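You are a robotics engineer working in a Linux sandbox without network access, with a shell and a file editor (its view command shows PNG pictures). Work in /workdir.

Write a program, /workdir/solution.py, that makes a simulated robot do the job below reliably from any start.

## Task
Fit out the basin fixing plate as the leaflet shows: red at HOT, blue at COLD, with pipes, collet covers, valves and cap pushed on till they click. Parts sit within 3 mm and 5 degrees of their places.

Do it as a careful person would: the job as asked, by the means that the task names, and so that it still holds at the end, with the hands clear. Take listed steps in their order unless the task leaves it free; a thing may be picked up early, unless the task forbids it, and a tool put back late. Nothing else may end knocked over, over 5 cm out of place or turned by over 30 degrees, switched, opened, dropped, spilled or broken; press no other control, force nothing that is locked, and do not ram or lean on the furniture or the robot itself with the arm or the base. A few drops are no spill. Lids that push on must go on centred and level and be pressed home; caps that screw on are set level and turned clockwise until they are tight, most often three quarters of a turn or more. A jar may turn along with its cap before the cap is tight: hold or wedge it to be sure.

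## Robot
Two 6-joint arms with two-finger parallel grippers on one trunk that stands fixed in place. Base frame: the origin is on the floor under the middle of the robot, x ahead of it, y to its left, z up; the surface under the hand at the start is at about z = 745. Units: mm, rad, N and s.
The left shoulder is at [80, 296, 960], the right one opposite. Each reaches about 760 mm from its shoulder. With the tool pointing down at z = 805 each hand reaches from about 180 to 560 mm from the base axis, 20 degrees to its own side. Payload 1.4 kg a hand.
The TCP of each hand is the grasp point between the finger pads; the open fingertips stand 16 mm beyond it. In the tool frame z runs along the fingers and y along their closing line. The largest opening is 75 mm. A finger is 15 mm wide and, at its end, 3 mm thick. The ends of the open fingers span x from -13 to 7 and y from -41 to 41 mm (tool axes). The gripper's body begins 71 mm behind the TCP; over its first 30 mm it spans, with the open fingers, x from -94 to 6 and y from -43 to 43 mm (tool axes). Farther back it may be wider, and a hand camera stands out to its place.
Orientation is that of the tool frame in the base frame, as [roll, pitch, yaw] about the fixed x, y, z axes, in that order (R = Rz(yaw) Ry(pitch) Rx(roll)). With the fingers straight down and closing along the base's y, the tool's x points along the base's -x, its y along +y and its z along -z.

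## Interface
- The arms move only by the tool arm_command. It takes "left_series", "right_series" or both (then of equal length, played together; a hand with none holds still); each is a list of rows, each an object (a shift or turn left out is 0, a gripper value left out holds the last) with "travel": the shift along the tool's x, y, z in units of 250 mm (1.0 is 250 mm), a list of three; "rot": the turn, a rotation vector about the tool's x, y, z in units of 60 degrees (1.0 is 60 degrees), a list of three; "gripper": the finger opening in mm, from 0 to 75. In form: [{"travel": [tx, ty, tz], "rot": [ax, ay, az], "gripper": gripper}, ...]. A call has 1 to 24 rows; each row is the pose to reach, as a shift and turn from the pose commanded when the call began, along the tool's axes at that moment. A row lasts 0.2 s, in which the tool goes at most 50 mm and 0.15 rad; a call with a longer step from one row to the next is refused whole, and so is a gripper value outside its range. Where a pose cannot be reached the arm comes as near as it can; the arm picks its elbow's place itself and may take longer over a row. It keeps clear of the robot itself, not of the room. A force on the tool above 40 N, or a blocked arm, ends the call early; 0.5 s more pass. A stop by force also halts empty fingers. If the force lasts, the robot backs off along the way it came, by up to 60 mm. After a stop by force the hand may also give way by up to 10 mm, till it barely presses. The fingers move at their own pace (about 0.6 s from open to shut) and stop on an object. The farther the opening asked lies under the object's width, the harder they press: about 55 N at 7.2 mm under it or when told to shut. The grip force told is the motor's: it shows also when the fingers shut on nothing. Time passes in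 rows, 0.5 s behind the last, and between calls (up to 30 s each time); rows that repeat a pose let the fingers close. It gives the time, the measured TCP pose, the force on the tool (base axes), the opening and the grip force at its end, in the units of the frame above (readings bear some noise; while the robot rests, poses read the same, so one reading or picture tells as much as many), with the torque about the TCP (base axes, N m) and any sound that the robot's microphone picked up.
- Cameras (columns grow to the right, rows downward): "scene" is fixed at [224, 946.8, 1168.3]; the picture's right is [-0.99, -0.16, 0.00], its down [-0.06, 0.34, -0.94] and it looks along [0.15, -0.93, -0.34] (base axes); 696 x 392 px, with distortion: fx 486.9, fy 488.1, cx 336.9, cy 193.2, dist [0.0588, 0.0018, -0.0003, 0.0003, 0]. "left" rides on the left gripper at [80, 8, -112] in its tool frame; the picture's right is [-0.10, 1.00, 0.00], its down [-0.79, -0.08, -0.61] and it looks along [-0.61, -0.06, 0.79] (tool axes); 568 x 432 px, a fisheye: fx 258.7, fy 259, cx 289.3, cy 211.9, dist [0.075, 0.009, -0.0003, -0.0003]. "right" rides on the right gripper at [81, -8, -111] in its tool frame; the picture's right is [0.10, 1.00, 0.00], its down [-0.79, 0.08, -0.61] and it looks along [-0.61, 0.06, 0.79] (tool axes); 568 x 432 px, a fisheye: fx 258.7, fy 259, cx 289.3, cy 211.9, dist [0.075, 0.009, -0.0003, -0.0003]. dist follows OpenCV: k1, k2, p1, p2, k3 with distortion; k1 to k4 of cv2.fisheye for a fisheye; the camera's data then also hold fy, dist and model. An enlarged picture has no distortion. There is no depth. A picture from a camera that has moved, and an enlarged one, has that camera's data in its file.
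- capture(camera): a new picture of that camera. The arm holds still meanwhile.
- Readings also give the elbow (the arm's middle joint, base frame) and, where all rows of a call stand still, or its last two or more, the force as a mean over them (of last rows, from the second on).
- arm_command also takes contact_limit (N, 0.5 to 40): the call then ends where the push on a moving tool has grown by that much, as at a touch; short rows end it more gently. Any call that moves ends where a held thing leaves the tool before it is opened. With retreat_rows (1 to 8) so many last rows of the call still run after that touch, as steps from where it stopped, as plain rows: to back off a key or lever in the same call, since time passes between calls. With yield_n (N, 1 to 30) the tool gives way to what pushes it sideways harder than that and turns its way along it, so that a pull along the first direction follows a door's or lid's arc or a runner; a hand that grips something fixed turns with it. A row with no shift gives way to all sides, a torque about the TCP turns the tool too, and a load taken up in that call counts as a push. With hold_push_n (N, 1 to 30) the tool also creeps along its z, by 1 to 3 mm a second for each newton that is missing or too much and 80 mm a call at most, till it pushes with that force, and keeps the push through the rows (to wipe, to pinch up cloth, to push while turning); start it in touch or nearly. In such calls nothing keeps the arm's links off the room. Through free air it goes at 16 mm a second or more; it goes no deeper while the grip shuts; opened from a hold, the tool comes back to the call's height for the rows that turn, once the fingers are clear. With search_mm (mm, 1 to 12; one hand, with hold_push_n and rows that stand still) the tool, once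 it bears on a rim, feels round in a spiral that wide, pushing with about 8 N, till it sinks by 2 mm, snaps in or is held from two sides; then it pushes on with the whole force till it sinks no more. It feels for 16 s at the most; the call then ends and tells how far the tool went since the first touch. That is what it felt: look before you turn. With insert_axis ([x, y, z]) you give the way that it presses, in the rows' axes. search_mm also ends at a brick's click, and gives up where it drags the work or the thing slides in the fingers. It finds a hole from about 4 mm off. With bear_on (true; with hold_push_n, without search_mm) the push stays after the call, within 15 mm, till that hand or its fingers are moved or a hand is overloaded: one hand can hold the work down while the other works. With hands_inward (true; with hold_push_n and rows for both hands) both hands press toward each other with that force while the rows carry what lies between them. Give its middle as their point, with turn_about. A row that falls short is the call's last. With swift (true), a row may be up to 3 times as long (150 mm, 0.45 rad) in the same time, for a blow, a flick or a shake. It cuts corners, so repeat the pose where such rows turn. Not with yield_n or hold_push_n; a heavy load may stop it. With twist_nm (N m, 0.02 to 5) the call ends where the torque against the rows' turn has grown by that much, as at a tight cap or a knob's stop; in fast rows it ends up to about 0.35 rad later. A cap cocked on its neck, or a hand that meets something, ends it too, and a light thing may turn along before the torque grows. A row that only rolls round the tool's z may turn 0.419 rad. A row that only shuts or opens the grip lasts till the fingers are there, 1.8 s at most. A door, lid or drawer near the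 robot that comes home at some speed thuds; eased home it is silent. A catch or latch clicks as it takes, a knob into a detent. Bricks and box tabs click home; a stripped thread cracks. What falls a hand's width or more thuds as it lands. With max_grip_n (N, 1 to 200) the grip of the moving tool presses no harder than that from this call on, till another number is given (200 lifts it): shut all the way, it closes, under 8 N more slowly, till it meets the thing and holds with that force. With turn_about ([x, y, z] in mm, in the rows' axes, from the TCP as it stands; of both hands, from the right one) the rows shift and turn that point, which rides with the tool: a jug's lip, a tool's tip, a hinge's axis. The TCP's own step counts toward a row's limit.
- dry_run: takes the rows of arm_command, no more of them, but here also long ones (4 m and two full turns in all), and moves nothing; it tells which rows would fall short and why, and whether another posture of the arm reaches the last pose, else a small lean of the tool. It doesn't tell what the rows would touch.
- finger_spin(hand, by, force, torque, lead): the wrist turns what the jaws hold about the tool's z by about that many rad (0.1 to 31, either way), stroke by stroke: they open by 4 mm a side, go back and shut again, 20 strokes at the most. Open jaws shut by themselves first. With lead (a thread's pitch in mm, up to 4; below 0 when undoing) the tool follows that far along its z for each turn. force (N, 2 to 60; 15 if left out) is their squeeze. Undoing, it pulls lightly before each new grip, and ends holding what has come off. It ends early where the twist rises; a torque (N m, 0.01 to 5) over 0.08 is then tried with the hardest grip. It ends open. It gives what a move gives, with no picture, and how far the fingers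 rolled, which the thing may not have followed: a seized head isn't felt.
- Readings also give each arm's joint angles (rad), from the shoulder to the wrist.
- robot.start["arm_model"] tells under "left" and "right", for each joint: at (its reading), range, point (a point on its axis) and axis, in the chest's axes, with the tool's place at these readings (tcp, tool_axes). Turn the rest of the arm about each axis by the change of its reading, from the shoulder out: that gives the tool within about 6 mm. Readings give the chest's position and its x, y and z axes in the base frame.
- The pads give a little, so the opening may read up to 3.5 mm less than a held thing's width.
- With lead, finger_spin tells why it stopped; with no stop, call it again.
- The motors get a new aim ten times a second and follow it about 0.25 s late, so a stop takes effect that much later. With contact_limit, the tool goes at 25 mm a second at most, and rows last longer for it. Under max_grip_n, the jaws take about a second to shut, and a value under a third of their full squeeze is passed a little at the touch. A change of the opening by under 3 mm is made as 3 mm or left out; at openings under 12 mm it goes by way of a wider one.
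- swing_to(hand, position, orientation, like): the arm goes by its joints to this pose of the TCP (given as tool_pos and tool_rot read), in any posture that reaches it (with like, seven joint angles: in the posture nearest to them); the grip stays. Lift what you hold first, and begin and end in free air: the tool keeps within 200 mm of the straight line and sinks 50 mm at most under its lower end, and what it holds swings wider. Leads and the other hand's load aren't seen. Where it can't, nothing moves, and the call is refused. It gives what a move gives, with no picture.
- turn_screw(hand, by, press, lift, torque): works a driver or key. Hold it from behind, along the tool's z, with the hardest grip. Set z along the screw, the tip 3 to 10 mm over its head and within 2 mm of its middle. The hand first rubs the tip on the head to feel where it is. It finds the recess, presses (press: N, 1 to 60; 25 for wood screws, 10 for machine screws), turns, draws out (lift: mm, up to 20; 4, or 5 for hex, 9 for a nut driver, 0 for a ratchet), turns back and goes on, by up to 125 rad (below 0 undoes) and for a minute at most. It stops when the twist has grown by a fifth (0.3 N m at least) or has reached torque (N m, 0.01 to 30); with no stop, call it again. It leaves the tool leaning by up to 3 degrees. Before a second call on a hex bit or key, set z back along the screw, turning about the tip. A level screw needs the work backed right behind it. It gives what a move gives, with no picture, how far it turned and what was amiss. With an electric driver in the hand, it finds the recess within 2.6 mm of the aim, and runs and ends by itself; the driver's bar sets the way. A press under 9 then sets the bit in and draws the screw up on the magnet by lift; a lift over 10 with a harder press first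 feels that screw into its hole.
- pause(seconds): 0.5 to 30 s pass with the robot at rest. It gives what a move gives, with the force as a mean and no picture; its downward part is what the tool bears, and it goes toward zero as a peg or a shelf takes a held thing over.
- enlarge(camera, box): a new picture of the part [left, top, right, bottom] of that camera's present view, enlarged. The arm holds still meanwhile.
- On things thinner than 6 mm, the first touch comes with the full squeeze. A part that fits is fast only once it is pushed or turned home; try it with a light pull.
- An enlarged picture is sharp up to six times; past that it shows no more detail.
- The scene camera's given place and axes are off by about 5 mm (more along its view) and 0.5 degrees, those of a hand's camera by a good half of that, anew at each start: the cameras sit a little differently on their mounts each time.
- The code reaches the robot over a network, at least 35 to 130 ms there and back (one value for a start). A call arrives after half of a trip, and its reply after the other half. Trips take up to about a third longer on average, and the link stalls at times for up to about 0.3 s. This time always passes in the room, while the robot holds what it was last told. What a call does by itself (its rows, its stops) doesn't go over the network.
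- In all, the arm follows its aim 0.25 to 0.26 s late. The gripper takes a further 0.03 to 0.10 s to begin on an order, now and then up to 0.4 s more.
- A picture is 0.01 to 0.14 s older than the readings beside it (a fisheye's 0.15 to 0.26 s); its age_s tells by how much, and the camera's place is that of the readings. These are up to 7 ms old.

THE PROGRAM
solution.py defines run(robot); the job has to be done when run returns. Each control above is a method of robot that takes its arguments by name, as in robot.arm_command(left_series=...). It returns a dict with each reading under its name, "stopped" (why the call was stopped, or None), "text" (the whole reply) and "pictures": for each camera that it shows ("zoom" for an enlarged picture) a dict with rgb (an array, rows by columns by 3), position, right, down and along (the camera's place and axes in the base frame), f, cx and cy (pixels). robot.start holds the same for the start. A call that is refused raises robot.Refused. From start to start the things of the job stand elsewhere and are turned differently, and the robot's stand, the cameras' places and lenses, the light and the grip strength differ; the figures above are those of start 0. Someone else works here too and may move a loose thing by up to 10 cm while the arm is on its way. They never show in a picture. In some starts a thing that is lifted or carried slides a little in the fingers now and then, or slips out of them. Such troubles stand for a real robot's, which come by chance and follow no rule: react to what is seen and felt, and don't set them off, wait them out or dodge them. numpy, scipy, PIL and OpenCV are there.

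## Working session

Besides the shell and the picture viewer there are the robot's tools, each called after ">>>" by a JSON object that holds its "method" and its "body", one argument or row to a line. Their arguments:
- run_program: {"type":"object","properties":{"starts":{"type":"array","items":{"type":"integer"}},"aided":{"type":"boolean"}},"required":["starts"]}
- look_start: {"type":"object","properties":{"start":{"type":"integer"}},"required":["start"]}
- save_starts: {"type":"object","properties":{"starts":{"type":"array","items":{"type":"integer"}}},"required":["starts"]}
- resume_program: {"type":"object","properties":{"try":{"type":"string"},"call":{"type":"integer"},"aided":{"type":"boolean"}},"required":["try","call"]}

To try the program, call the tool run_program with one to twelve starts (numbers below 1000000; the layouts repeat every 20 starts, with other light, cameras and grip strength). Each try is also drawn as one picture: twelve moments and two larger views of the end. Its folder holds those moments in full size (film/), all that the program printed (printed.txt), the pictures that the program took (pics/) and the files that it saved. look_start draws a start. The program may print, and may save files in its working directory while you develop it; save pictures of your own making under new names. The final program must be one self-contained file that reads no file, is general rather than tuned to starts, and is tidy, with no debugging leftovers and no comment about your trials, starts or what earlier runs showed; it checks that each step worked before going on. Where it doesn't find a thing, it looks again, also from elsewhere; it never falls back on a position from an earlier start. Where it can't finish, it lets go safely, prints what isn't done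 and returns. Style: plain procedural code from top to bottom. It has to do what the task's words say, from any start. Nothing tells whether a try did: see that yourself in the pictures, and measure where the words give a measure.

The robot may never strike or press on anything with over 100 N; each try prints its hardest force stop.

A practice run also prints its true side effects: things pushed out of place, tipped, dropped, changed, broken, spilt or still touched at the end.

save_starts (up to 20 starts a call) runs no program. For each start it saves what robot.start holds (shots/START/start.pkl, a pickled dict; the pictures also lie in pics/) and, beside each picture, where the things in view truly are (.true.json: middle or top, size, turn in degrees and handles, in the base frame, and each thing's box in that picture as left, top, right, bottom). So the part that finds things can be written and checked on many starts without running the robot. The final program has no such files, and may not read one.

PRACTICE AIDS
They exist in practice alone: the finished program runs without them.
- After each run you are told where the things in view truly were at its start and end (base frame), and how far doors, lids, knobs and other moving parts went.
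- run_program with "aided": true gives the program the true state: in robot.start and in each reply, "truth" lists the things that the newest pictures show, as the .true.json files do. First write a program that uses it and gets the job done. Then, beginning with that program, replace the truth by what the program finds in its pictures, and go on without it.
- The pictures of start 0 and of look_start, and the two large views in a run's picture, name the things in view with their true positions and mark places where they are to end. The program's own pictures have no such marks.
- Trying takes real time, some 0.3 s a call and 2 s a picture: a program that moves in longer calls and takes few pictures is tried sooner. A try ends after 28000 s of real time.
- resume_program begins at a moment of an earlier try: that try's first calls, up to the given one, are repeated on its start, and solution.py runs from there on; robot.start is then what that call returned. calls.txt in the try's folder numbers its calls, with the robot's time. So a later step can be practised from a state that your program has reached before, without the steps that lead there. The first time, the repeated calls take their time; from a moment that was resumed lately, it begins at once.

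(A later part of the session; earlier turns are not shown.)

```bash
cd /workdir && for s in 42 45 47 48 51 52 54; do grep -B1 "home?" runs/023_start$s/log.txt | grep -v "^--" | paste - - | awk -v s=$s '{print s, $0}' | sed 's/\[[0-9]* [0-9]*s\]//g; s/  */ /g' | awk '{k=$0; sub(/.*home\? /,"",k); sub(/ [0-9].*/,"",k); if (k==p) {if (!sh) print prev; print; sh=1} else sh=0; p=k; prev=$0}' | cut -c1-150; done
```

```text
42 anchor 0.58 [0.1 0.6 0.5] 0.49 [-0. 0.1 0. ]	 home? red pipe 0.62 [-2.7 1.6 -0. 1.8 -1.3] twist -30.22
42 anchor 0.59 [0. 0.7 0.4] 0.49 [0. 0.1 0. ]	 home? red pipe 0.68 [-2.8 1.4 -0.3 2.1 -1.2] twist -30.42
42 anchor 0.57 [-0.7 1.3 0.4] 0.58 [-0.2 -0. -0.1]	 home? red pipe 0.7 [-0.1 0. 0.1 0.1 -0.1] twist -29.86
45 anchor 0.58 [-0.4 0.5 0.6] 0.61 [ 0.2 -0. 0. ]	 home? blue pipe 0.59 [-1.8 -1.8 -0. 1.2 1.3] twist 15.46
45 anchor 0.58 [-0.5 0.5 0.7] 0.61 [ 0.2 -0. 0.1]	 home? blue pipe 0.63 [-0.4 -0.5 0.4 -0.1 0.2] twist 15.55
47 anchor 0.51 [-0.8 0.8 0.5] 0.58 [ 0.1 0.1 -0.1]	 home? waste pipe 0.5 [-2.4 -3.3 0.5 1.2 2. ] twist 30.25
47 anchor 0.56 [-0.3 1. 0.2] 0.59 [ 0.1 0. -0.1]	 home? waste pipe 0.53 [-2.6 -4.2 0.3 1.7 2.9] twist 29.94
47 anchor 0.59 [-1.2 0.8 1.1] 0.57 [ 0.1 0. -0.1]	 home? waste pipe 0.53 [-2.4 -4.9 0.2 1.7 3.6] twist 30.52
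47 anchor 0.55 [-0.2 -0.2 0.7] 0.59 [ 0.1 0. -0.1]	 home? waste pipe 0.6 [-0.8 -1.3 0.1 0.5 0.9] twist 30.24
48 anchor 0.55 [-0.6 0.2 0.5]	 home? blue pipe 0.56 [-2.8 -2. 0.1 1.6 1.2] twist 0.21
48 anchor 0.56 [-0.7 0.2 0.1]	 home? blue pipe 0.63 [-2.6 -2.1 -0. 1.7 1.4] twist 0.14
48 anchor 0.58 [-1.4 0.6 0.6]	 home? blue pipe 0.68 [ 0.2 0.1 0.1 -0.1 -0.1] twist 0.24
51 anchor 0.53 [-0.2 2.1 0.5] 0.49 [ 0.1 -0.2 -0.1]	 home? waste pipe 0.61 [-2.7 -2.3 -0.2 2.1 1.6] twist -29.7
51 anchor 0.54 [-0.2 0.7 -0. ] 0.52 [ 0.1 -0.2 -0.1]	 home? waste pipe 0.64 [-2.7 -2.2 -0.3 2.1 1.6] twist -29.85
51 anchor 0.57 [-0.7 0.4 0.7] 0.48 [ 0. -0.2 -0.1]	 home? waste pipe 0.62 [-2.9 -2.7 -0.2 2.3 2. ] twist -31.35
51 anchor 0.49 [3. 3.6 1.1] 0.53 [ 0.1 -0.2 -0.1]	 home? waste pipe 0.62 [-2. -1.7 -0.1 1.5 1.2] twist -31.64
51 anchor 0.52 [-0.7 1.2 0.5] 0.5 [ 0.2 0. -0. ]	 home? waste pipe 0.56 [-3.4 -2.9 0.1 2.5 2. ] twist -31.03
51 anchor 0.54 [-0.1 0.8 0.1] 0.51 [ 0.2 0. -0. ]	 home? waste pipe 0.6 [-3.4 -3. -0.1 2.6 2.1] twist -31.1
51 anchor 0.2 [0. 0. 0.] 0.48 [ 0.2 0. -0. ]	 home? waste pipe 0.51 [-2.3 -2. -0.3 1.9 1.5] twist -29.54
51 anchor 0.5 [2.6 2.6 1.3] 0.53 [ 0.2 0. -0. ]	 home? waste pipe 0.53 [-1.9 -1.5 -0.2 1.4 1.1] twist -32.6
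52 anchor 0.58 [-0.5 -0.4 0.3] 0.55 [-0.3 -0.4 -0. ]	 home? waste pipe 0.61 [-2.2 1.9 0.1 1.4 -1.4] twist -14.09
52 anchor 0.57 [-0.6 0.4 -0.2] 0.55 [-0.3 -0.4 -0. ]	 home? waste pipe 0.67 [-2.3 2.1 0.2 1.5 -1.6] twist -14.45
52 anchor 0.6 [-0.6 0.6 0.4] 0.58 [-0.2 -0.4 -0.1]	 home? waste pipe 0.66 [-1.5 1.4 0. 1. -1.1] twist -14.92
54 anchor 0.64 [-0. 0.2 0.3] 0.59 [-0.4 -0.1 -0.2]	 home? red pipe 0.67 [-2.2 1.3 -0.4 1.6 -1. ] twist -14.97
54 anchor 0.65 [-0.3 0.3 0.2] 0.6 [-0.4 -0.1 -0.2]	 home? red pipe 0.71 [-1.9 1.3 -0.4 1.3 -1. ] twist -15.01
54 anchor 0.58 [-0.3 0.3 -0. ] 0.57 [-0.2 -0.1 -0.2]	 home? waste pipe 0.63 [-2.4 2.1 0.2 1.5 -1.5] twist 120.16
54 anchor 0.57 [-0.8 -0.1 -0.2] 0.58 [-0.2 -0.1 -0.2]	 home? waste pipe 0.66 [-2.4 2.1 0.1 1.6 -1.6] twist 120.09
54 anchor 0.57 [-1.1 1.1 -0.1] 0.58 [-0.2 -0.1 -0.2]	 home? waste pipe 0.66 [-1.6 1.2 -0. 1.1 -1. ] twist 119.49
```

```bash
cd /workdir && wc -l dev/src/* && cat dev/src/00_head* dev/src/10_poses* dev/src/35_kit*
```

```text
    11 dev/src/00_head.py
    75 dev/src/10_poses.py
   120 dev/src/20_mesh.py
   111 dev/src/30_models.py
    57 dev/src/35_kit.py
   138 dev/src/40_fit.py
   322 dev/src/50_arm.py
   117 dev/src/55_calibrate.py
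   120 dev/src/60_find.py
   190 dev/src/65_parts.py
    60 dev/src/70_survey.py
   259 dev/src/75_plan.py
   351 dev/src/80_skills.py
   111 dev/src/90_job.py
  2042 total
"""Fit out the basin fixing plate as the leaflet shows."""
import cv2
import numpy as np
from scipy.linalg import block_diag
from scipy.optimize import least_squares
from scipy.sparse import coo_matrix
from scipy.sparse.csgraph import connected_components
from scipy.spatial import ConvexHull
from scipy.spatial.transform import Rotation

X, Y, Z = np.eye(3)


# ---------------------------------------------------------------- poses (4 x 4 matrices, mm)

def unit(v):
    return v / np.maximum(np.linalg.norm(v, axis=-1, keepdims=True), 1e-12)


def spin(vector):
    """Rotation matrix of a rotation vector."""
    return cv2.Rodrigues(np.asarray(vector, float))[0]


def spin_of(matrix):
    return Rotation.from_matrix(matrix).as_rotvec()


def pose(at=(0, 0, 0), axes=np.eye(3)):
    T = np.eye(4)
    T[:3, :3], T[:3, 3] = axes, at
    return T


def turn(axis, degrees):
    return pose(axes=spin(np.radians(degrees) * np.asarray(axis, float)))


def inverse(T):
    return pose(-T[:3, :3].T @ T[:3, 3], T[:3, :3].T)


def apply(T, points):
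    return np.asarray(points, float) @ T[:3, :3].T + T[:3, 3]


def shifted(T, shift):
    return pose(shift) @ T


def nudged(T, step, about):
    """T turned by step[:3] about a point and shifted by step[3:], in the base frame."""
    return pose(about + step[3:], spin(step[:3])) @ pose(-about) @ T


def between(A, B, share):
    return pose(A[:3, 3] + share * (B[:3, 3] - A[:3, 3]),
                A[:3, :3] @ spin(share * spin_of(A[:3, :3].T @ B[:3, :3])))


def angle(a, b):
    """Angle between two directions, in degrees."""
    return np.degrees(np.arccos(np.clip(unit(a) @ unit(b), -1, 1)))


def apart(A, B):
    """Distance (mm) and turn (degrees) between two poses."""
    return (np.linalg.norm(A[:3, 3] - B[:3, 3]),
            np.degrees(np.linalg.norm(spin_of(A[:3, :3].T @ B[:3, :3]))))


def heading(v):
    return np.degrees(np.arctan2(v[1], v[0]))


def aligned(a, b):
    """The least rotation that takes direction a to direction b."""
    axis = np.cross(a, b)
    if np.linalg.norm(axis) < 1e-9:
        axis = np.cross(a, X if abs(unit(a)[0]) < 0.9 else Y)
    return spin(unit(axis) * np.radians(angle(a, b)))


def cross_matrix(v):
    o = np.zeros(len(v))
    return np.stack([o, -v[:, 2], v[:, 1], v[:, 2], o, -v[:, 0], -v[:, 1], v[:, 0], o], 1).reshape(-1, 3, 3)

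# In the leaflet's order: name, kind, colour, place across the plate, height of the part's foot when it is home,
# and the height at which the foot meets what it goes into or over.
KIT = [("red pipe", "pipe", "red", PITCH, FLOOR, BRASS_TOP),
       ("blue pipe", "pipe", "blue", -PITCH, FLOOR, BRASS_TOP),
       ("red collet cover", "cover", "red", PITCH, BRASS_TOP, PIPE_TOP),
       ("blue collet cover", "cover", "blue", -PITCH, BRASS_TOP, PIPE_TOP),
       ("waste pipe", "waste", "grey", 0, FLOOR, WASTE_TOP),
       ("patch", "patch", "green", 0, BLOCK_TOP, PIPE_TOP),
       ("hot rose", "rose", "chrome", PITCH, PATCH_TOP, PIPE_TOP),
       ("cold rose", "rose", "chrome", -PITCH, PATCH_TOP, PIPE_TOP),
       ("collar", "collar", "white", 0, PATCH_TOP, WASTE_PIPE_TOP),
       ("red valve", "valve", "red", PITCH, PIPE_TOP - 20, PIPE_TOP),
       ("blue valve", "valve", "blue", -PITCH, PIPE_TOP - 20, PIPE_TOP),
       ("cap", "cap", "orange", 0, WASTE_PIPE_TOP - 17, WASTE_PIPE_TOP)]
RINGS = ("cover", "rose", "collar", "cap")
CLICKING = ("pipe", "cover", "waste", "valve", "cap")
CLICKS = ("snap", "click")
# The patch is brittle and is held with no more than this force (N).
PATCH_SQUEEZE = 22
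# Across the grip (mm), the heights of grips above the foot (mm) and the weight (N).
WIDTH = dict(pipe=15, cover=30, waste=32, patch=12, rose=50, collar=56, valve=33.4, cap=41)
GRIP_HEIGHTS = dict(pipe=(66, 50, 25), cover=(0,), waste=(70, 52, 34, 16), rose=(0,), collar=(0,), valve=(54,), cap=(11,))
WEIGHT = dict(pipe=0.1, cover=0.05, waste=0.2, patch=2.0, rose=0.2, collar=0.15, valve=1.0, cap=0.1)


def list_parts():
    for name, kind, colour, across, home, entry in KIT:
        body = part_shape(kind, colour)
        PART[name] = dict(name=name, kind=kind, body=body, skin=skin(body, 4), seat=pose((0, across, home)), entry=entry,
                          pose=None, last=None, missed=[], clicked=False, broken=False, fitted=False)


def seat_of(part):
    return WORLD["plate"] @ part["seat"]


def on_its_axis(part, T):
    """Whether a part at T is in or over what it is to go in or over."""
    local = inverse(seat_of(part)) @ T
    return np.hypot(*local[:2, 3]) < 8 and local[2, 2] > 0.97 and -6 < local[2, 3] < part["entry"] - part["seat"][2, 3] - 1


def lose_sight_of(part):
    """Forgets a part's pose, but for where to look for it first."""
    if part["pose"] is not None:
        part.update(last=part["pose"], pose=None)


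def furniture():
    return [(PLATE, WORLD["plate"]), (BOARD, np.eye(4)), (BENCH_TOP, np.eye(4)), (PLINTH, WORLD["base"]), *WORLD["leaflet"]]


def things(*without):
    """The furniture and all parts whose place is known, but for the given ones."""
    return furniture() + [(part["body"], part["pose"]) for part in PART.values()
                          if part["pose"] is not None and not any(part is other for other in without)]
```

```bash
cd /workdir && cat dev/src/50_arm* dev/src/65_parts*
```

```text
# ---------------------------------------------------------------- the arms

JOINT_LOW = np.array([-2.583, -1.536, 0.035, -1.536, 0.035, -2.059])
JOINT_HIGH = np.array([3.019, 2.059, 3.054, 1.536, 3.107, 2.059])
UPPER_ARM, FOREARM, WRIST = 264.0, np.array([245.0, 0, 60]), 74.0
TOOL_OFFSET = np.array([44.0, 0, 166.3])
TOOL_AXES = np.array([[0, 0, 1.0], [0, 1, 0], [-1, 0, 0]])
STIFFNESS = np.array([80, 80, 80, 10, 10, 10.0])
TRAIL = np.array([[-4, -26, -12, -11, -10, -11], [4, 18, 9, 10, 10, 11]]) / 1000
LEAST_STEP = np.array([0.002, 0.003, 0.005, 0.003, 0.003, 0.003])
SAG = np.array([0.0009, 0.0013, 0.004])
PLAY = np.array([0.0028, 0.001, 0.0002, 0.0005, 0.002, 0.0007])
ERROR_SPREAD = np.r_[[0.04] * 6, [0.001] * 3, [0.0005] * 6, [0.004] * 3, [4.0] * 3, [0.005] * 3, [1.5] * 3]

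WORLD = {}
ARM = {}
PART = {}
#D TRACE = []


class Trouble(Exception):
    """A step did not work out."""


def tool_axes(azimuth, tilt):
    """The tool pointing down, leaned by tilt so that it points toward the azimuth, the camera behind it."""
    return (turn(Z, azimuth) @ turn(Y, 180 - tilt))[:3, :3]


def chain(hand, q):
    """Points of the shoulder, elbow, forearm's end and wrist, and the tool's pose, in the robot's frame."""
    side = SIDE[hand]
    R = spin(-side * q[0] * Z)
    shoulder = np.array([60, 300 * side, 960]) + 20 * R[:, 0]
    elbow = shoulder + R @ spin(q[1] * Y) @ (UPPER_ARM * Z)
    R = R @ spin((q[1] + q[2] - np.pi / 2) * Y)
    end = elbow + R @ FOREARM
    R = R @ spin(q[3] * Y)
    wrist = end + WRIST * R[:, 0]
    R = R @ spin(side * (q[4] - np.pi / 2) * Z) @ TOOL_AXES @ spin(-side * q[5] * Z)
    return np.array([shoulder, elbow, end, wrist]), pose(wrist + R @ TOOL_OFFSET, R)


def joints_for(hand, T):
    """Joint angles for a tool pose in the robot's frame, or for many; NaN where the pose is too far."""
    side = SIDE[hand]
    x, y, z = np.moveaxis(T[..., :3, 3] - T[..., :3, :3] @ TOOL_OFFSET - (60, 300 * side, 960), -1, 0)
    swing = np.arctan2(y, x)
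    cos, sin = np.cos(swing)[..., None], np.sin(swing)[..., None]
    ahead, across, above = cos * T[..., 0, :3] + sin * T[..., 1, :3], cos * T[..., 1, :3] - sin * T[..., 0, :3], T[..., 2, :3]
    pitch, yaw = np.arctan2(-above[..., 2], ahead[..., 2]), np.arcsin(across[..., 2].clip(-1, 1))
    below = -np.sin(pitch)[..., None] * ahead - np.cos(pitch)[..., None] * above
    out, up = np.hypot(x, y) - 20 - WRIST * np.cos(pitch), z + WRIST * np.sin(pitch)
    fore = np.linalg.norm(FOREARM)
    cosine = (out ** 2 + up ** 2 - UPPER_ARM ** 2 - fore ** 2) / (2 * UPPER_ARM * fore)
    bend = np.where(abs(cosine) <= 1, np.arccos(cosine.clip(-1, 1)), np.nan)
    shoulder = np.arctan2(out, up) - np.arctan2(fore * np.sin(bend), UPPER_ARM + fore * np.cos(bend))
    elbow = bend + np.arctan2(FOREARM[2], FOREARM[0])
    return np.stack([-side * swing, shoulder, elbow, pitch - shoulder - elbow + np.pi / 2,
                     np.pi / 2 + side * yaw, side * np.arctan2(below[..., 1], below[..., 0])], -1)


def joint_error(hand, q, lean, error):
    """True minus read joint angles: offsets, sag under the arm's weight and play against the last move."""
    points, T = chain(hand, q)
    weights = np.vstack([(points[:-1] + points[1:]) / 2, apply(T, (-44, 0, -100))])
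    outward = np.array([np.cos(q[0]), -SIDE[hand] * np.sin(q[0]), 0])
    load = [((weights[j:] - points[j]) @ outward) @ np.array([14, 10, 4.5, 10])[j:] / 1000 for j in range(3)]
    return error[:6] + np.r_[0, (SAG + error[6:9]) * load, 0, 0] - (PLAY + error[9:15]) * lean


def true_base(hand, error):
    return WORLD["base"] @ nudged(np.eye(4), error[21:27], np.array([60, 300 * SIDE[hand], 900]))


def true_tool(hand, q, lean, error):
    return true_base(hand, error) @ chain(hand, q + joint_error(hand, q, lean, error))[1]


def true_mount(hand, error):
    return pose(error[18:21]) @ ARM[hand]["mount"] @ pose(axes=spin(error[15:18]))


def tool(hand):
    """Where the tool truly is, in the work frame."""
    arm = ARM[hand]
    return true_tool(hand, arm["q"], arm["lean"], arm["error"])


def motor_angles(hand, T):
    """The readings at which the tool is truly at T, with the joints in the middle of their play."""
    error = ARM[hand]["error"]
    q = joints_for(hand, inverse(true_base(hand, error)) @ T)
    return q if np.isnan(q).any() else q - joint_error(hand, q - error[:6], 0, error)


def posture(hand):
    """The present joint angles without their play."""
    return ARM[hand]["q"] - PLAY * ARM[hand]["lean"]


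def motion_matrix(hand, q, point):
    """How each joint turns the tool (first three rows) and shifts a point of it (last three), in the work frame."""
    T = true_tool(hand, q, 0, ARM[hand]["error"])
    steps = [true_tool(hand, q + 1e-4 * joint, 0, ARM[hand]["error"]) @ inverse(T) for joint in np.eye(6)]
    return np.array([np.r_[spin_of(S[:3, :3]), apply(S, point) - point] for S in steps]).T / 1e-4


def ease(q):
    """How far (rad) joint angles stay from the joints' ends and from a stretched elbow."""
    return np.nan_to_num(np.minimum(np.minimum(q - JOINT_LOW, JOINT_HIGH - q).min(-1), (q[..., 2] - 0.45) / 2), nan=-1.0)


def read_pose(reply, hand):
    return pose(reply[hand + "_tool_pos"], Rotation.from_euler("xyz", reply[hand + "_tool_rot"]).as_matrix())


def heard(*sounds):
    """How often such sounds have been heard so far."""
    return sum(any(sound in line for sound in sounds) for line in WORLD["heard"])


def take_readings(reply):
    WORLD["heard"] += [line for line in reply["text"].splitlines() if line.startswith("heard")]
    for hand, arm in ARM.items():
        q = joints_for(hand, read_pose(reply, hand))
        if np.isnan(q).any():
            q = np.delete(reply[hand + "_joint angles"], 2)
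        arm["lean"] = np.clip(arm["lean"] + (q - arm["q"]) / np.maximum(PLAY, 0.001), -1, 1)
        arm.update(q=q, opening=reply[hand + "_gripper_width"], force=np.array(reply[hand + "_contact_force"]),
                   torque=np.array(reply[hand + "_ft_torque"]))
    return reply


def wake(robot):
    scene = robot.start["pictures"]["scene"]
    WORLD.update(base=np.eye(4), plate=np.eye(4), leaflet=[], scene=dict(lens_of(scene), T=camera_pose(scene)), heard=[])
    for hand in SIDE:
        T, picture = read_pose(robot.start, hand), robot.start["pictures"][hand]
        ARM[hand] = dict(q=joints_for(hand, T), lean=np.zeros(6), aim=T, trail=TRAIL.copy(),
                         error=np.zeros(len(ERROR_SPREAD)), part=None, held=None, load=0.0, astray=False, cast=np.zeros(2),
                         mount=inverse(T) @ camera_pose(picture), lens=lens_of(picture))
    take_readings(robot.start)


def send(robot, hand, aims, grip=None, **options):
    """Plays commanded tool poses (robot's frame); tells whether they ran to their end."""
    arm = ARM[hand]
    steps = []
    for aim in aims:
        last = steps[-1] if steps else arm["aim"]
        distance, degrees = apart(last, aim)
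        count = int(max(distance / 48, degrees / 8.3)) + 1
        steps += [between(last, aim, (k + 1) / count) for k in range(count)]
    for first in range(0, len(steps), 24):
        moves = [inverse(arm["aim"]) @ T for T in steps[first:first + 24]]
        rows = [{"travel": (T[:3, 3] / 250).tolist(), "rot": (spin_of(T[:3, :3]) * 3 / np.pi).tolist()} for T in moves]
        if grip is not None:
            rows[0]["gripper"] = float(grip)
        reply = take_readings(robot.arm_command(**{hand + "_series": rows}, **options))
        arm["aim"] = steps[first:first + 24][-1]
        if reply["stopped"] or "out of reach" in reply["text"]:
            arm.update(aim=chain(hand, arm["q"] + arm["trail"].mean(0))[1], astray=True)
            return False
    return True


def regain_aim(robot, hand):
    """After a stop the commanded pose is known only roughly; in free air this sets it anew."""
    arm = ARM[hand]
    if not arm["astray"]:
        return
    try:
        take_readings(robot.swing_to(hand=hand, position=arm["aim"][:3, 3].tolist(), like=np.insert(arm["q"], 2, 0).tolist(),
                                     orientation=Rotation.from_matrix(arm["aim"][:3, :3]).as_euler("xyz").tolist()))
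        arm["astray"] = False
        #D log('   regained', hand, (joints_for(hand, arm['aim']) - arm['q']) * 1000)
    except robot.Refused:
        pass


def give(hand, q, force, point=np.zeros(3)):
    """How far the joints' aims have to lie beyond q for a point of the tool to push with a force (N, work frame)."""
    T = true_tool(hand, q, 0, ARM[hand]["error"])
    return motion_matrix(hand, q, apply(T, point))[3:].T @ force / 1000 / STIFFNESS


def check_grip(hand):
    arm = ARM[hand]
    part = arm["part"]
    if part and part["kind"] == "patch" and heard("crash") and not part["broken"]:
        part["broken"] = True
        raise Trouble("the patch broke")
    if part and arm["opening"] < WIDTH[part["kind"]] - 7:
        part["last"] = held_pose(hand)
        arm.update(part=None, held=None, load=0.0)
        raise Trouble(f"the {part['name']} slipped out of the fingers")


def follow(robot, hand, path, rest=4, grip=None, free=True):
    """Takes the joints through a list of postures, aiming ahead of each joint by what its friction, play and load take.

    After a move through free air it notes how far each joint trailed in the direction in which it went.
    """
    arm = ARM[hand]
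    start = last = posture(hand)
    centre = apply(arm["held"], arm["part"]["body"]["middle"]) if arm["part"] else np.zeros(3)
    sag = [give(hand, q, arm["load"] * Z, centre) if arm["load"] else 0 for q in [start, *path]]
    way, aims, middle = np.zeros(6), [], arm["trail"].mean(0)
    lag = np.nan_to_num(joints_for(hand, arm["aim"]) - arm["q"] - sag[0])
    still = arm["q"] + middle + 0.6 * (lag.clip(*arm["trail"]) - middle)
    for q, extra in zip(path, sag[1:]):
        moving = abs(q - last) > 0.0015
        way, last = np.where(moving, np.sign(q - last), way), np.where(moving, q, last)
        aims.append(chain(hand, np.where(way == 0, still, q + way * PLAY + np.where(way < 0, *arm["trail"])) + extra)[1])
    #D before = arm["q"], lag
    done = send(robot, hand, aims + aims[-1:] * rest, grip)
    #D TRACE.append(dict(n=_ST['n'], hand=hand, start=before[0], lag0=before[1], want=path[-1] - start, way=way, q=arm["q"], aim=joints_for(hand, aims[-1]), miss=path[-1] - posture(hand), trail=arm["trail"].copy(), force=arm["force"], done=done, free=free, rest=rest, rows=len(path), part=arm["part"] and arm["part"]["kind"], unit=give(hand, path[-1], Z, centre), load=arm["load"]))
    if done:
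        went = way * (posture(hand) - start) > 0.0015
        arm["lean"] = np.where(went & (abs(path[-1] - start) > 0.02), way, arm["lean"])
        if free and rest:
            arm["astray"] = arm["astray"] or abs(path[-1] - posture(hand)).max() > 0.08
            miss = (path[-1] - posture(hand)).clip(-0.03, 0.03)
            arm["trail"] = arm["trail"] + np.array([way < 0, way > 0]) * np.where(went, 0.5 * miss, 0.6 * miss + way * LEAST_STEP / 2)
    check_grip(hand)
    return done


def glide(robot, hand, T, pace=8.0, **options):
    """Moves the tool on a straight line, by about pace mm a row."""
    start = tool(hand)
    distance, degrees = apart(start, T)
    count = int(max(distance, 4 * degrees) / pace) + 1
    path = [motor_angles(hand, between(start, T, (k + 1) / count)) for k in range(count)]
    if np.isnan(path).any():
        raise Trouble("a place is out of reach")
    return follow(robot, hand, path, **options)


def settle(robot, hand, T, point, within=0.5, height=1.0, degrees=1.0, tries=10):
    """Brings a point that the tool carries to where it is with the tool at T, moving as few joints as will do.

    Joints that stick or jump are used less from then on, and the limits widen from try to try.
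    """
    weight, doubt = np.r_[[57.3 / degrees] * 3, 1 / within, 1 / within, 1 / height], LEAST_STEP / 2
    for attempt in range(tries + 1):
        off = T @ inverse(tool(hand))
        miss = weight * np.r_[spin_of(off[:3, :3]), point - apply(inverse(off), point)]
        #D log('      settle', attempt, miss / weight * np.repeat([57.3, 1], 3))
        near = max(np.linalg.norm(miss[:3]), np.linalg.norm(miss[3:5]), abs(miss[5])) < 1 + attempt / 12
        if near or attempt == tries:
            return near
        motion = weight[:, None] * motion_matrix(hand, posture(hand), point)
        plans = []
        for chosen in np.array(np.meshgrid(*[(0, 1)] * 6)).reshape(6, -1).T[1:]:
            step = np.linalg.lstsq(motion * chosen, miss, rcond=None)[0] * chosen
            step = np.sign(step) * np.maximum(abs(step), LEAST_STEP)
            plans.append((((miss - motion @ step) ** 2).sum() + ((motion * chosen * doubt) ** 2).sum(), step))
        step = min(plans, key=lambda plan: plan[0])[1]
        aim = posture(hand) + step
        follow(robot, hand, [aim], rest=4)
        doubt = np.where(step == 0, doubt, np.sqrt(0.7 * doubt ** 2 + 0.3 * (aim - posture(hand)) ** 2))


def joint_line(start, end, step=0.09):
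    count = int(abs(end - start).max() / step) + 1
    shares = np.sin(np.linspace(0, np.pi / 2, int(count * 1.3) + 2)[1:]) ** 2
    return [start + share * (end - start) for share in shares]


def snap(robot, camera, point=None, radius=None):
    """A picture of a camera; with a point, an enlarged one of the ball of that radius round it."""
    arm = ARM.get(camera)
    if point is None:
        picture = robot.capture(camera=camera)["pictures"][camera]
    else:
        lens = dict(arm["lens"], T=tool(camera) @ true_mount(camera, arm["error"])) if arm else WORLD["scene"]
        ball = project(lens, point + radius * unit(np.array(np.meshgrid(*[(-1.0, 0, 1)] * 3)).reshape(3, -1).T))
        size = lens["size"]
        low, high = np.clip(ball.min(0), 0, np.subtract(size, 40)), np.clip(ball.max(0), 40, size)
        picture = robot.enlarge(camera=camera, box=[int(v) for v in (*low, *high)])["pictures"]["zoom"]
    view = dict(make_view(picture, camera_pose(picture)), camera=camera)
    if not arm:
        return dict(view, T=WORLD["scene"]["T"], hand=[thing for hand in ARM for thing in arm_shapes(hand, ARM[hand]["q"])])
    q = joints_for(camera, view["T"] @ inverse(arm["mount"]))
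    return placed(dict(view, q=arm["q"] if np.isnan(q).any() else q, lean=arm["lean"], opening=arm["opening"]))


def placed(view):
    """Sets a view's true camera pose, and the hand that shows in it, from its readings."""
    hand = view["camera"]
    view["tool"] = true_tool(hand, view["q"], view["lean"], ARM[hand]["error"])
    view["T"] = view["tool"] @ true_mount(hand, ARM[hand]["error"])
    view["hand"] = fingers(view["tool"], view["opening"]) + [(solid(PALM[hand]["hulls"][:2]), view["tool"])]
    return view


def fingers(T, opening):
    return [(FINGERS[side], T @ pose((0, side * opening / 2, 0))) for side in (1, -1)]


def hand_shapes(hand, T, opening):
    return fingers(T, opening) + [(PALM[hand], T)]


def arm_shapes(hand, q):
    """The whole arm in a posture, roughly."""
    joints = apply(WORLD["base"], chain(hand, q)[0])
    links = [(link, pose(a, aligned(Z, b - a))) for link, a, b in zip(LINKS, joints, joints[1:])]
    return links + hand_shapes(hand, true_tool(hand, q, ARM[hand]["lean"], ARM[hand]["error"]), ARM[hand]["opening"])


def held_pose(hand):
    return tool(hand) @ ARM[hand]["held"]


def hand_and_load(hand):
    arm = ARM[hand]
    return hand_shapes(hand, tool(hand), arm["opening"]) + ([(arm["part"]["body"], held_pose(hand))] if arm["part"] else [])


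# ---------------------------------------------------------------- finding the parts

CORNER, CELLS, CELL = np.array([-390.0, -600.0]), (190, 400), 3.0
LAYERS = np.arange(-6.0, 130, 12)
LEVELS = {0: BENCH, 1: 0.0, 2: 15.0, 3: 28.0, 7: PATCH_TOP}


def rests(kind):
    """The ways in which a part may lie about."""
    if kind == "patch":
        return [turn(Z, yaw) for yaw in range(-90, 90, 10)]
    if kind in RINGS:
        return [np.eye(4)] + [turn(Z, yaw) @ turn(Y, tilt) for tilt, last in ((30, 360), (90, 180)) for yaw in range(0, last, 45)]
    return [np.eye(4)] + [turn(Z, yaw) @ turn(Y, 90) @ turn(Z, 90) for yaw in range(0, 360, 15)]


def variants(part, T):
    """Poses that fill much the same room as T."""
    if part["kind"] == "valve":
        return [T @ turn(Z, roll) for roll in range(0, 360, 15)]
    if part["kind"] == "patch" or abs(T[2, 2]) > 0.5 and part["kind"] not in RINGS:
        return [T]
    return [T, T @ pose(2 * part["body"]["middle"]) @ turn(X, 180)]


def lowest(body, T):
    return apply(T, body["corners"])[:, 2].min()


def footing():
    """For each level, the cells where something can lie on it."""
    grid = np.mgrid[:CELLS[0], :CELLS[1]].reshape(2, -1).T * CELL + CORNER
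    patch = PART["patch"]
    solid = furniture() + ([(patch["body"], patch["pose"])] if patch["pose"] is not None else [])
    gaps = [[clearance(np.c_[grid, np.full(len(grid), z)], solid, 12) for z in (level - 3, level + 16)] for level in LEVELS.values()]
    return {layer: ((below < 0) & (above > 0)).reshape(CELLS) for layer, (below, above) in zip(LEVELS, gaps)}


def likeness(volume, body, T, layer):
    """For each cell, how well the tints round it suit the body with its middle there and its underside in that layer."""
    span = np.arange(-int(body["radius"] / CELL) - 4, int(body["radius"] / CELL) + 5) * CELL
    T = shifted(T, -apply(T, body["middle"]) * (1, 1, 0) - lowest(body, T) * Z)
    heights = np.arange(6, apply(T, body["corners"])[:, 2].max(), 12)[:len(LAYERS) - layer]
    cells = np.stack(np.meshgrid(heights, span, span, indexing="ij"), -1)[..., [1, 2, 0]]
    gaps = {tint: clearance(cells.reshape(-1, 3), [(solid([h for h in body["hulls"] if tint_of(h) == tint]), T)], 12)
            for tint in {tint_of(hull) for hull in body["hulls"]}}
    score = 0
    for tint, gap in gaps.items():
        inside, shell = gap < 0, (gap < 10) & (np.min(list(gaps.values()), axis=0) > 3)
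        template = (inside / max(inside.sum(), 1) - shell / max(shell.sum(), 1)).reshape(cells.shape[:3])
        score += sum(cv2.filter2D(volume[layer + k][tint], -1, sheet) for k, sheet in enumerate(template)) / len(gaps)
    return score


def guesses(part, volume, ground):
    """Poses at which the tints suggest the part, the likeliest places first."""
    body, others, peaks = part["body"], things(part), []
    for layer in ground:
        room = cv2.dilate(ground[layer].astype(np.uint8), np.ones([2 * int(0.7 * body["radius"] / CELL) + 1] * 2, np.uint8))
        for T in rests(part["kind"]) if room.any() else ():
            score = likeness(volume, body, T, layer) * room
            for cell in np.argwhere((score == cv2.dilate(score, np.ones((15, 15), np.uint8))) & (score > 0.15)):
                at = np.r_[CORNER + CELL * cell - apply(T, body["middle"])[:2], LEVELS[layer] - lowest(body, T)]
                peaks.append((score[tuple(cell)], cell, shifted(T, at)))
    chosen, core = [], body["middle"] + 0.6 * (body["corners"][::4] - body["middle"])
    for score, cell, T in sorted(peaks, key=lambda peak: -peak[0])[:200]:
        in_stand = T[2, 2] > 0.9 and part["kind"] not in RINGS
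        if sum(abs(cell - other).max() < 8 for other, _ in chosen) < 3 and (in_stand or clearance(apply(T, core), others, 1).min() > -2):
            chosen.append((cell, T))
    return [T for _, T in chosen[:24]]


def best_views(views, body, T, others, count=6):
    """The views that show most of a body, and from nearest."""
    points = apply(T, body["corners"][::3])
    worth = [(in_picture(v, project(v, points)) & ~hidden(points, v["T"][:3, 3], others + v["hand"])).mean()
             / np.linalg.norm(points.mean(0) - v["T"][:3, 3]) for v in views]
    return [views[k] for k in np.argsort(worth)[::-1][:count] if worth[k] > 0]


def colour_match(views, body, T):
    """How far a body at T has its own tints in the views (0 to 1), and the area (mm2 a view) that bears it out."""
    sums, evidence = np.zeros((len(TINTS), 2)), 0.0
    views = [view for view in views if view["camera"] in ARM]
    for view in views:
        eye, labels = view["T"][:3, 3], np.full(view["rgb"].shape[:2], 255, np.uint8)
        distances = np.linalg.norm(apply(T, body["middles"]) - eye, axis=1)
        for k in np.argsort(-distances):
            pixels = project(view, apply(T, body["hulls"][k]["corners"])).clip(-5000, 5000)
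            cv2.fillConvexPoly(labels, cv2.convexHull(pixels.round().astype(np.int32)), tint_of(body["hulls"][k]))
        inside = labels < 255
        values, labels = tints(view)[inside], labels[inside]
        own, shown = values[np.arange(len(labels)), labels], values[:, -1]
        area = (distances.mean() / view["focal"][0]) ** 2
        np.add.at(sums, labels, area * np.c_[own, shown])
        evidence += area * (own - shown / 2).sum() / len(views)
    shown = sums[:, 1] > 30
    return (sums[shown, 0] / sums[shown, 1]).mean() if shown.any() else 0.0, evidence


def laid_flat(part, T):
    """T made level on the bench, the board or its seat's axis, if it nearly is so. A lying pipe is rolled till its x points down."""
    body = part["body"]
    if on_its_axis(part, T) and part["kind"] != "patch":
        seat = seat_of(part)
        return pose((*seat[:2, 3], max(T[2, 3], seat[2, 3])), aligned(T[:3, 2], Z) @ T[:3, :3])
    if part["kind"] in ("pipe", "waste") and abs(T[2, 2]) < 0.7:
        return T @ turn(Z, heading(-T[2, :2]))
    flat = nudged(T, np.r_[spin_of(aligned(T[:3, 2], np.sign(T[2, 2]) * Z)), 0, 0, 0], apply(T, body["middle"]))
    for level in (BENCH, 0):
        if abs(T[2, 2]) > 0.99 and abs(lowest(body, flat) - level) < 1.6:
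            return shifted(flat, (level - lowest(body, flat)) * Z)
    return T


def near_rest(part, aim, turns, shifts):
    """Equations that keep a fit near a pose and, where the part lies low, just touching the board or the bench."""
    body = part["body"]
    near = near_pose(body, aim, turns, shifts)
    if lowest(body, aim) > 10 or part["kind"] == "patch" or aim[2, 2] > 0.95 and part["kind"] not in RINGS:
        return near

    def equations(T):
        points = apply(T, part["skin"])
        gaps = clearance(points, GROUND)
        point, (rows, wanted) = points[gaps.argmin()], near(T)
        normal = (clearance(point + 0.1 * np.eye(3), GROUND) - gaps.min()) / 0.1
        return np.vstack([rows, 10 * np.r_[np.cross(point - apply(T, body["middle"]), normal), normal]]), np.r_[wanted, -10 * gaps.min()]

    return equations


def best_variant(part, T, views, others, turns=(20, 20, 30), shifts=(10, 10, 4)):
    """Fits the likeliest variants of a pose; returns the best one and the share of its edges found."""
    body = part["body"]

    def worth(fit):
        unlikely = 0.5 * (fit[2, 2] < -0.5) + (lowest(body, fit) < lowest(body, T) - 5)
        return (edge_evidence(views, body, fit, others) + colour_match(views, body, fit)[1] / 20) * (1 - unlikely)

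    fits = [fit_pose(body, start, views, others, (1.4, 1, 0.7, 0.5, 0.4), near_rest(part, start, turns, shifts), 200)
            for start in sorted(variants(part, T), key=worth)[-3:]]
    #D log('   variants', [(round(float(worth(f[0])), 1), round(float(f[1]), 2)) for f in fits])
    return max(fits, key=lambda fit: worth(fit[0]))


def spot(part, views, volume, ground):
    """The part's likeliest pose on the given ground, and how well it suits the views."""
    body, others, rough = part["body"], things(part), []
    for count, guess in enumerate(guesses(part, volume, ground)):
        if count > 3 and max((fit[0] for fit in rough), default=0) > 0.55:
            break
        near = best_views(views, body, guess, others)
        T, found = fit_pose(body, guess, near, others, (4, 3, 2, 1.4, 1, 0.6), near_pose(body, guess, (20, 20, 30), (10, 10, 4)), 100)
        colours = min(colour_match(near, body, T)[0] + 0.35, 1)
        colours *= 0.85 if part["kind"] in RINGS and T[2, 2] < 0.97 else 1
        middle = apply(T, body["middle"])[None]
        if colours > 0.6 and clearance(middle, others)[0] > -2 and clearance(middle, WORLD["leaflet"])[0] > 20:
            rough.append((found * colours, colours, T, near))
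    fits = [(*best_variant(part, T, near, others), colours) for _, colours, T, near in sorted(rough, key=lambda fit: -fit[0])[:2]]
    #D log('spot', part['name'], [(round(float(f), 2), round(float(c), 2), apply(T, body['middle']).round().astype(int).tolist(), round(angle(T[:3, 2], Z))) for f, c, T, _ in sorted(rough, key=lambda f: -f[0])[:5]], [round(float(f[1]), 2) for f in fits])
    T, found, colours = max(fits, key=lambda fit: fit[1] * fit[2], default=(None, 0, 0))
    return T, found * colours


def spot_on_axis(part, views):
    """The part's likeliest pose at or on the way down to its seat, and how well it suits the views."""
    body, others = part["body"], things(part)
    starts = [seat_of(part) @ pose(up * Z) for up in np.arange(0, part["entry"] - part["seat"][2, 3], 3)]
    near = best_views(views, body, starts[0], others)
    T = max(starts, key=lambda start: edge_evidence(near, body, start, others, 1.5))
    T = fit_pose(body, T, near, others, (3, 2, 1.4), near_pose(body, T, (3, 3, 10), (2, 2, 4)))[0]
    T, found = best_variant(part, T, near, others, (3, 3, 10), (2, 2, 3))
    #D log('spot on axis', part['name'], found, colour_match(near, body, T)[0], show(T), heading(T[:3, 0]))
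    return T, (found - 0.08) * min(colour_match(near, body, T)[0] + 0.35, 1)


def spot_all(parts, views):
    volume = [np.ascontiguousarray(overhead(views, CORNER, CELLS, z, CELL)[0].transpose(2, 0, 1)) for z in LAYERS]
    ground = footing()
    for part in sorted(parts, key=lambda part: -part["body"]["radius"]):
        T, score = spot(part, views, volume, {layer: ground[layer] for layer in (0, 1)})
        if score < 0.4 or part["kind"] == "patch":
            T, score = max((T, score), spot(part, views, volume, {layer: ground[layer] for layer in (2, 3, 7)}), key=lambda fit: fit[1])
        if part["last"] is not None and np.linalg.norm((part["last"] - seat_of(part))[:2, 3]) < 20:
            T, score = max((T, score), spot_on_axis(part, views), key=lambda fit: fit[1])
        part["pose"] = laid_flat(part, T) if score > 0.33 else None
        #D log('  found', part['name'], score)
```

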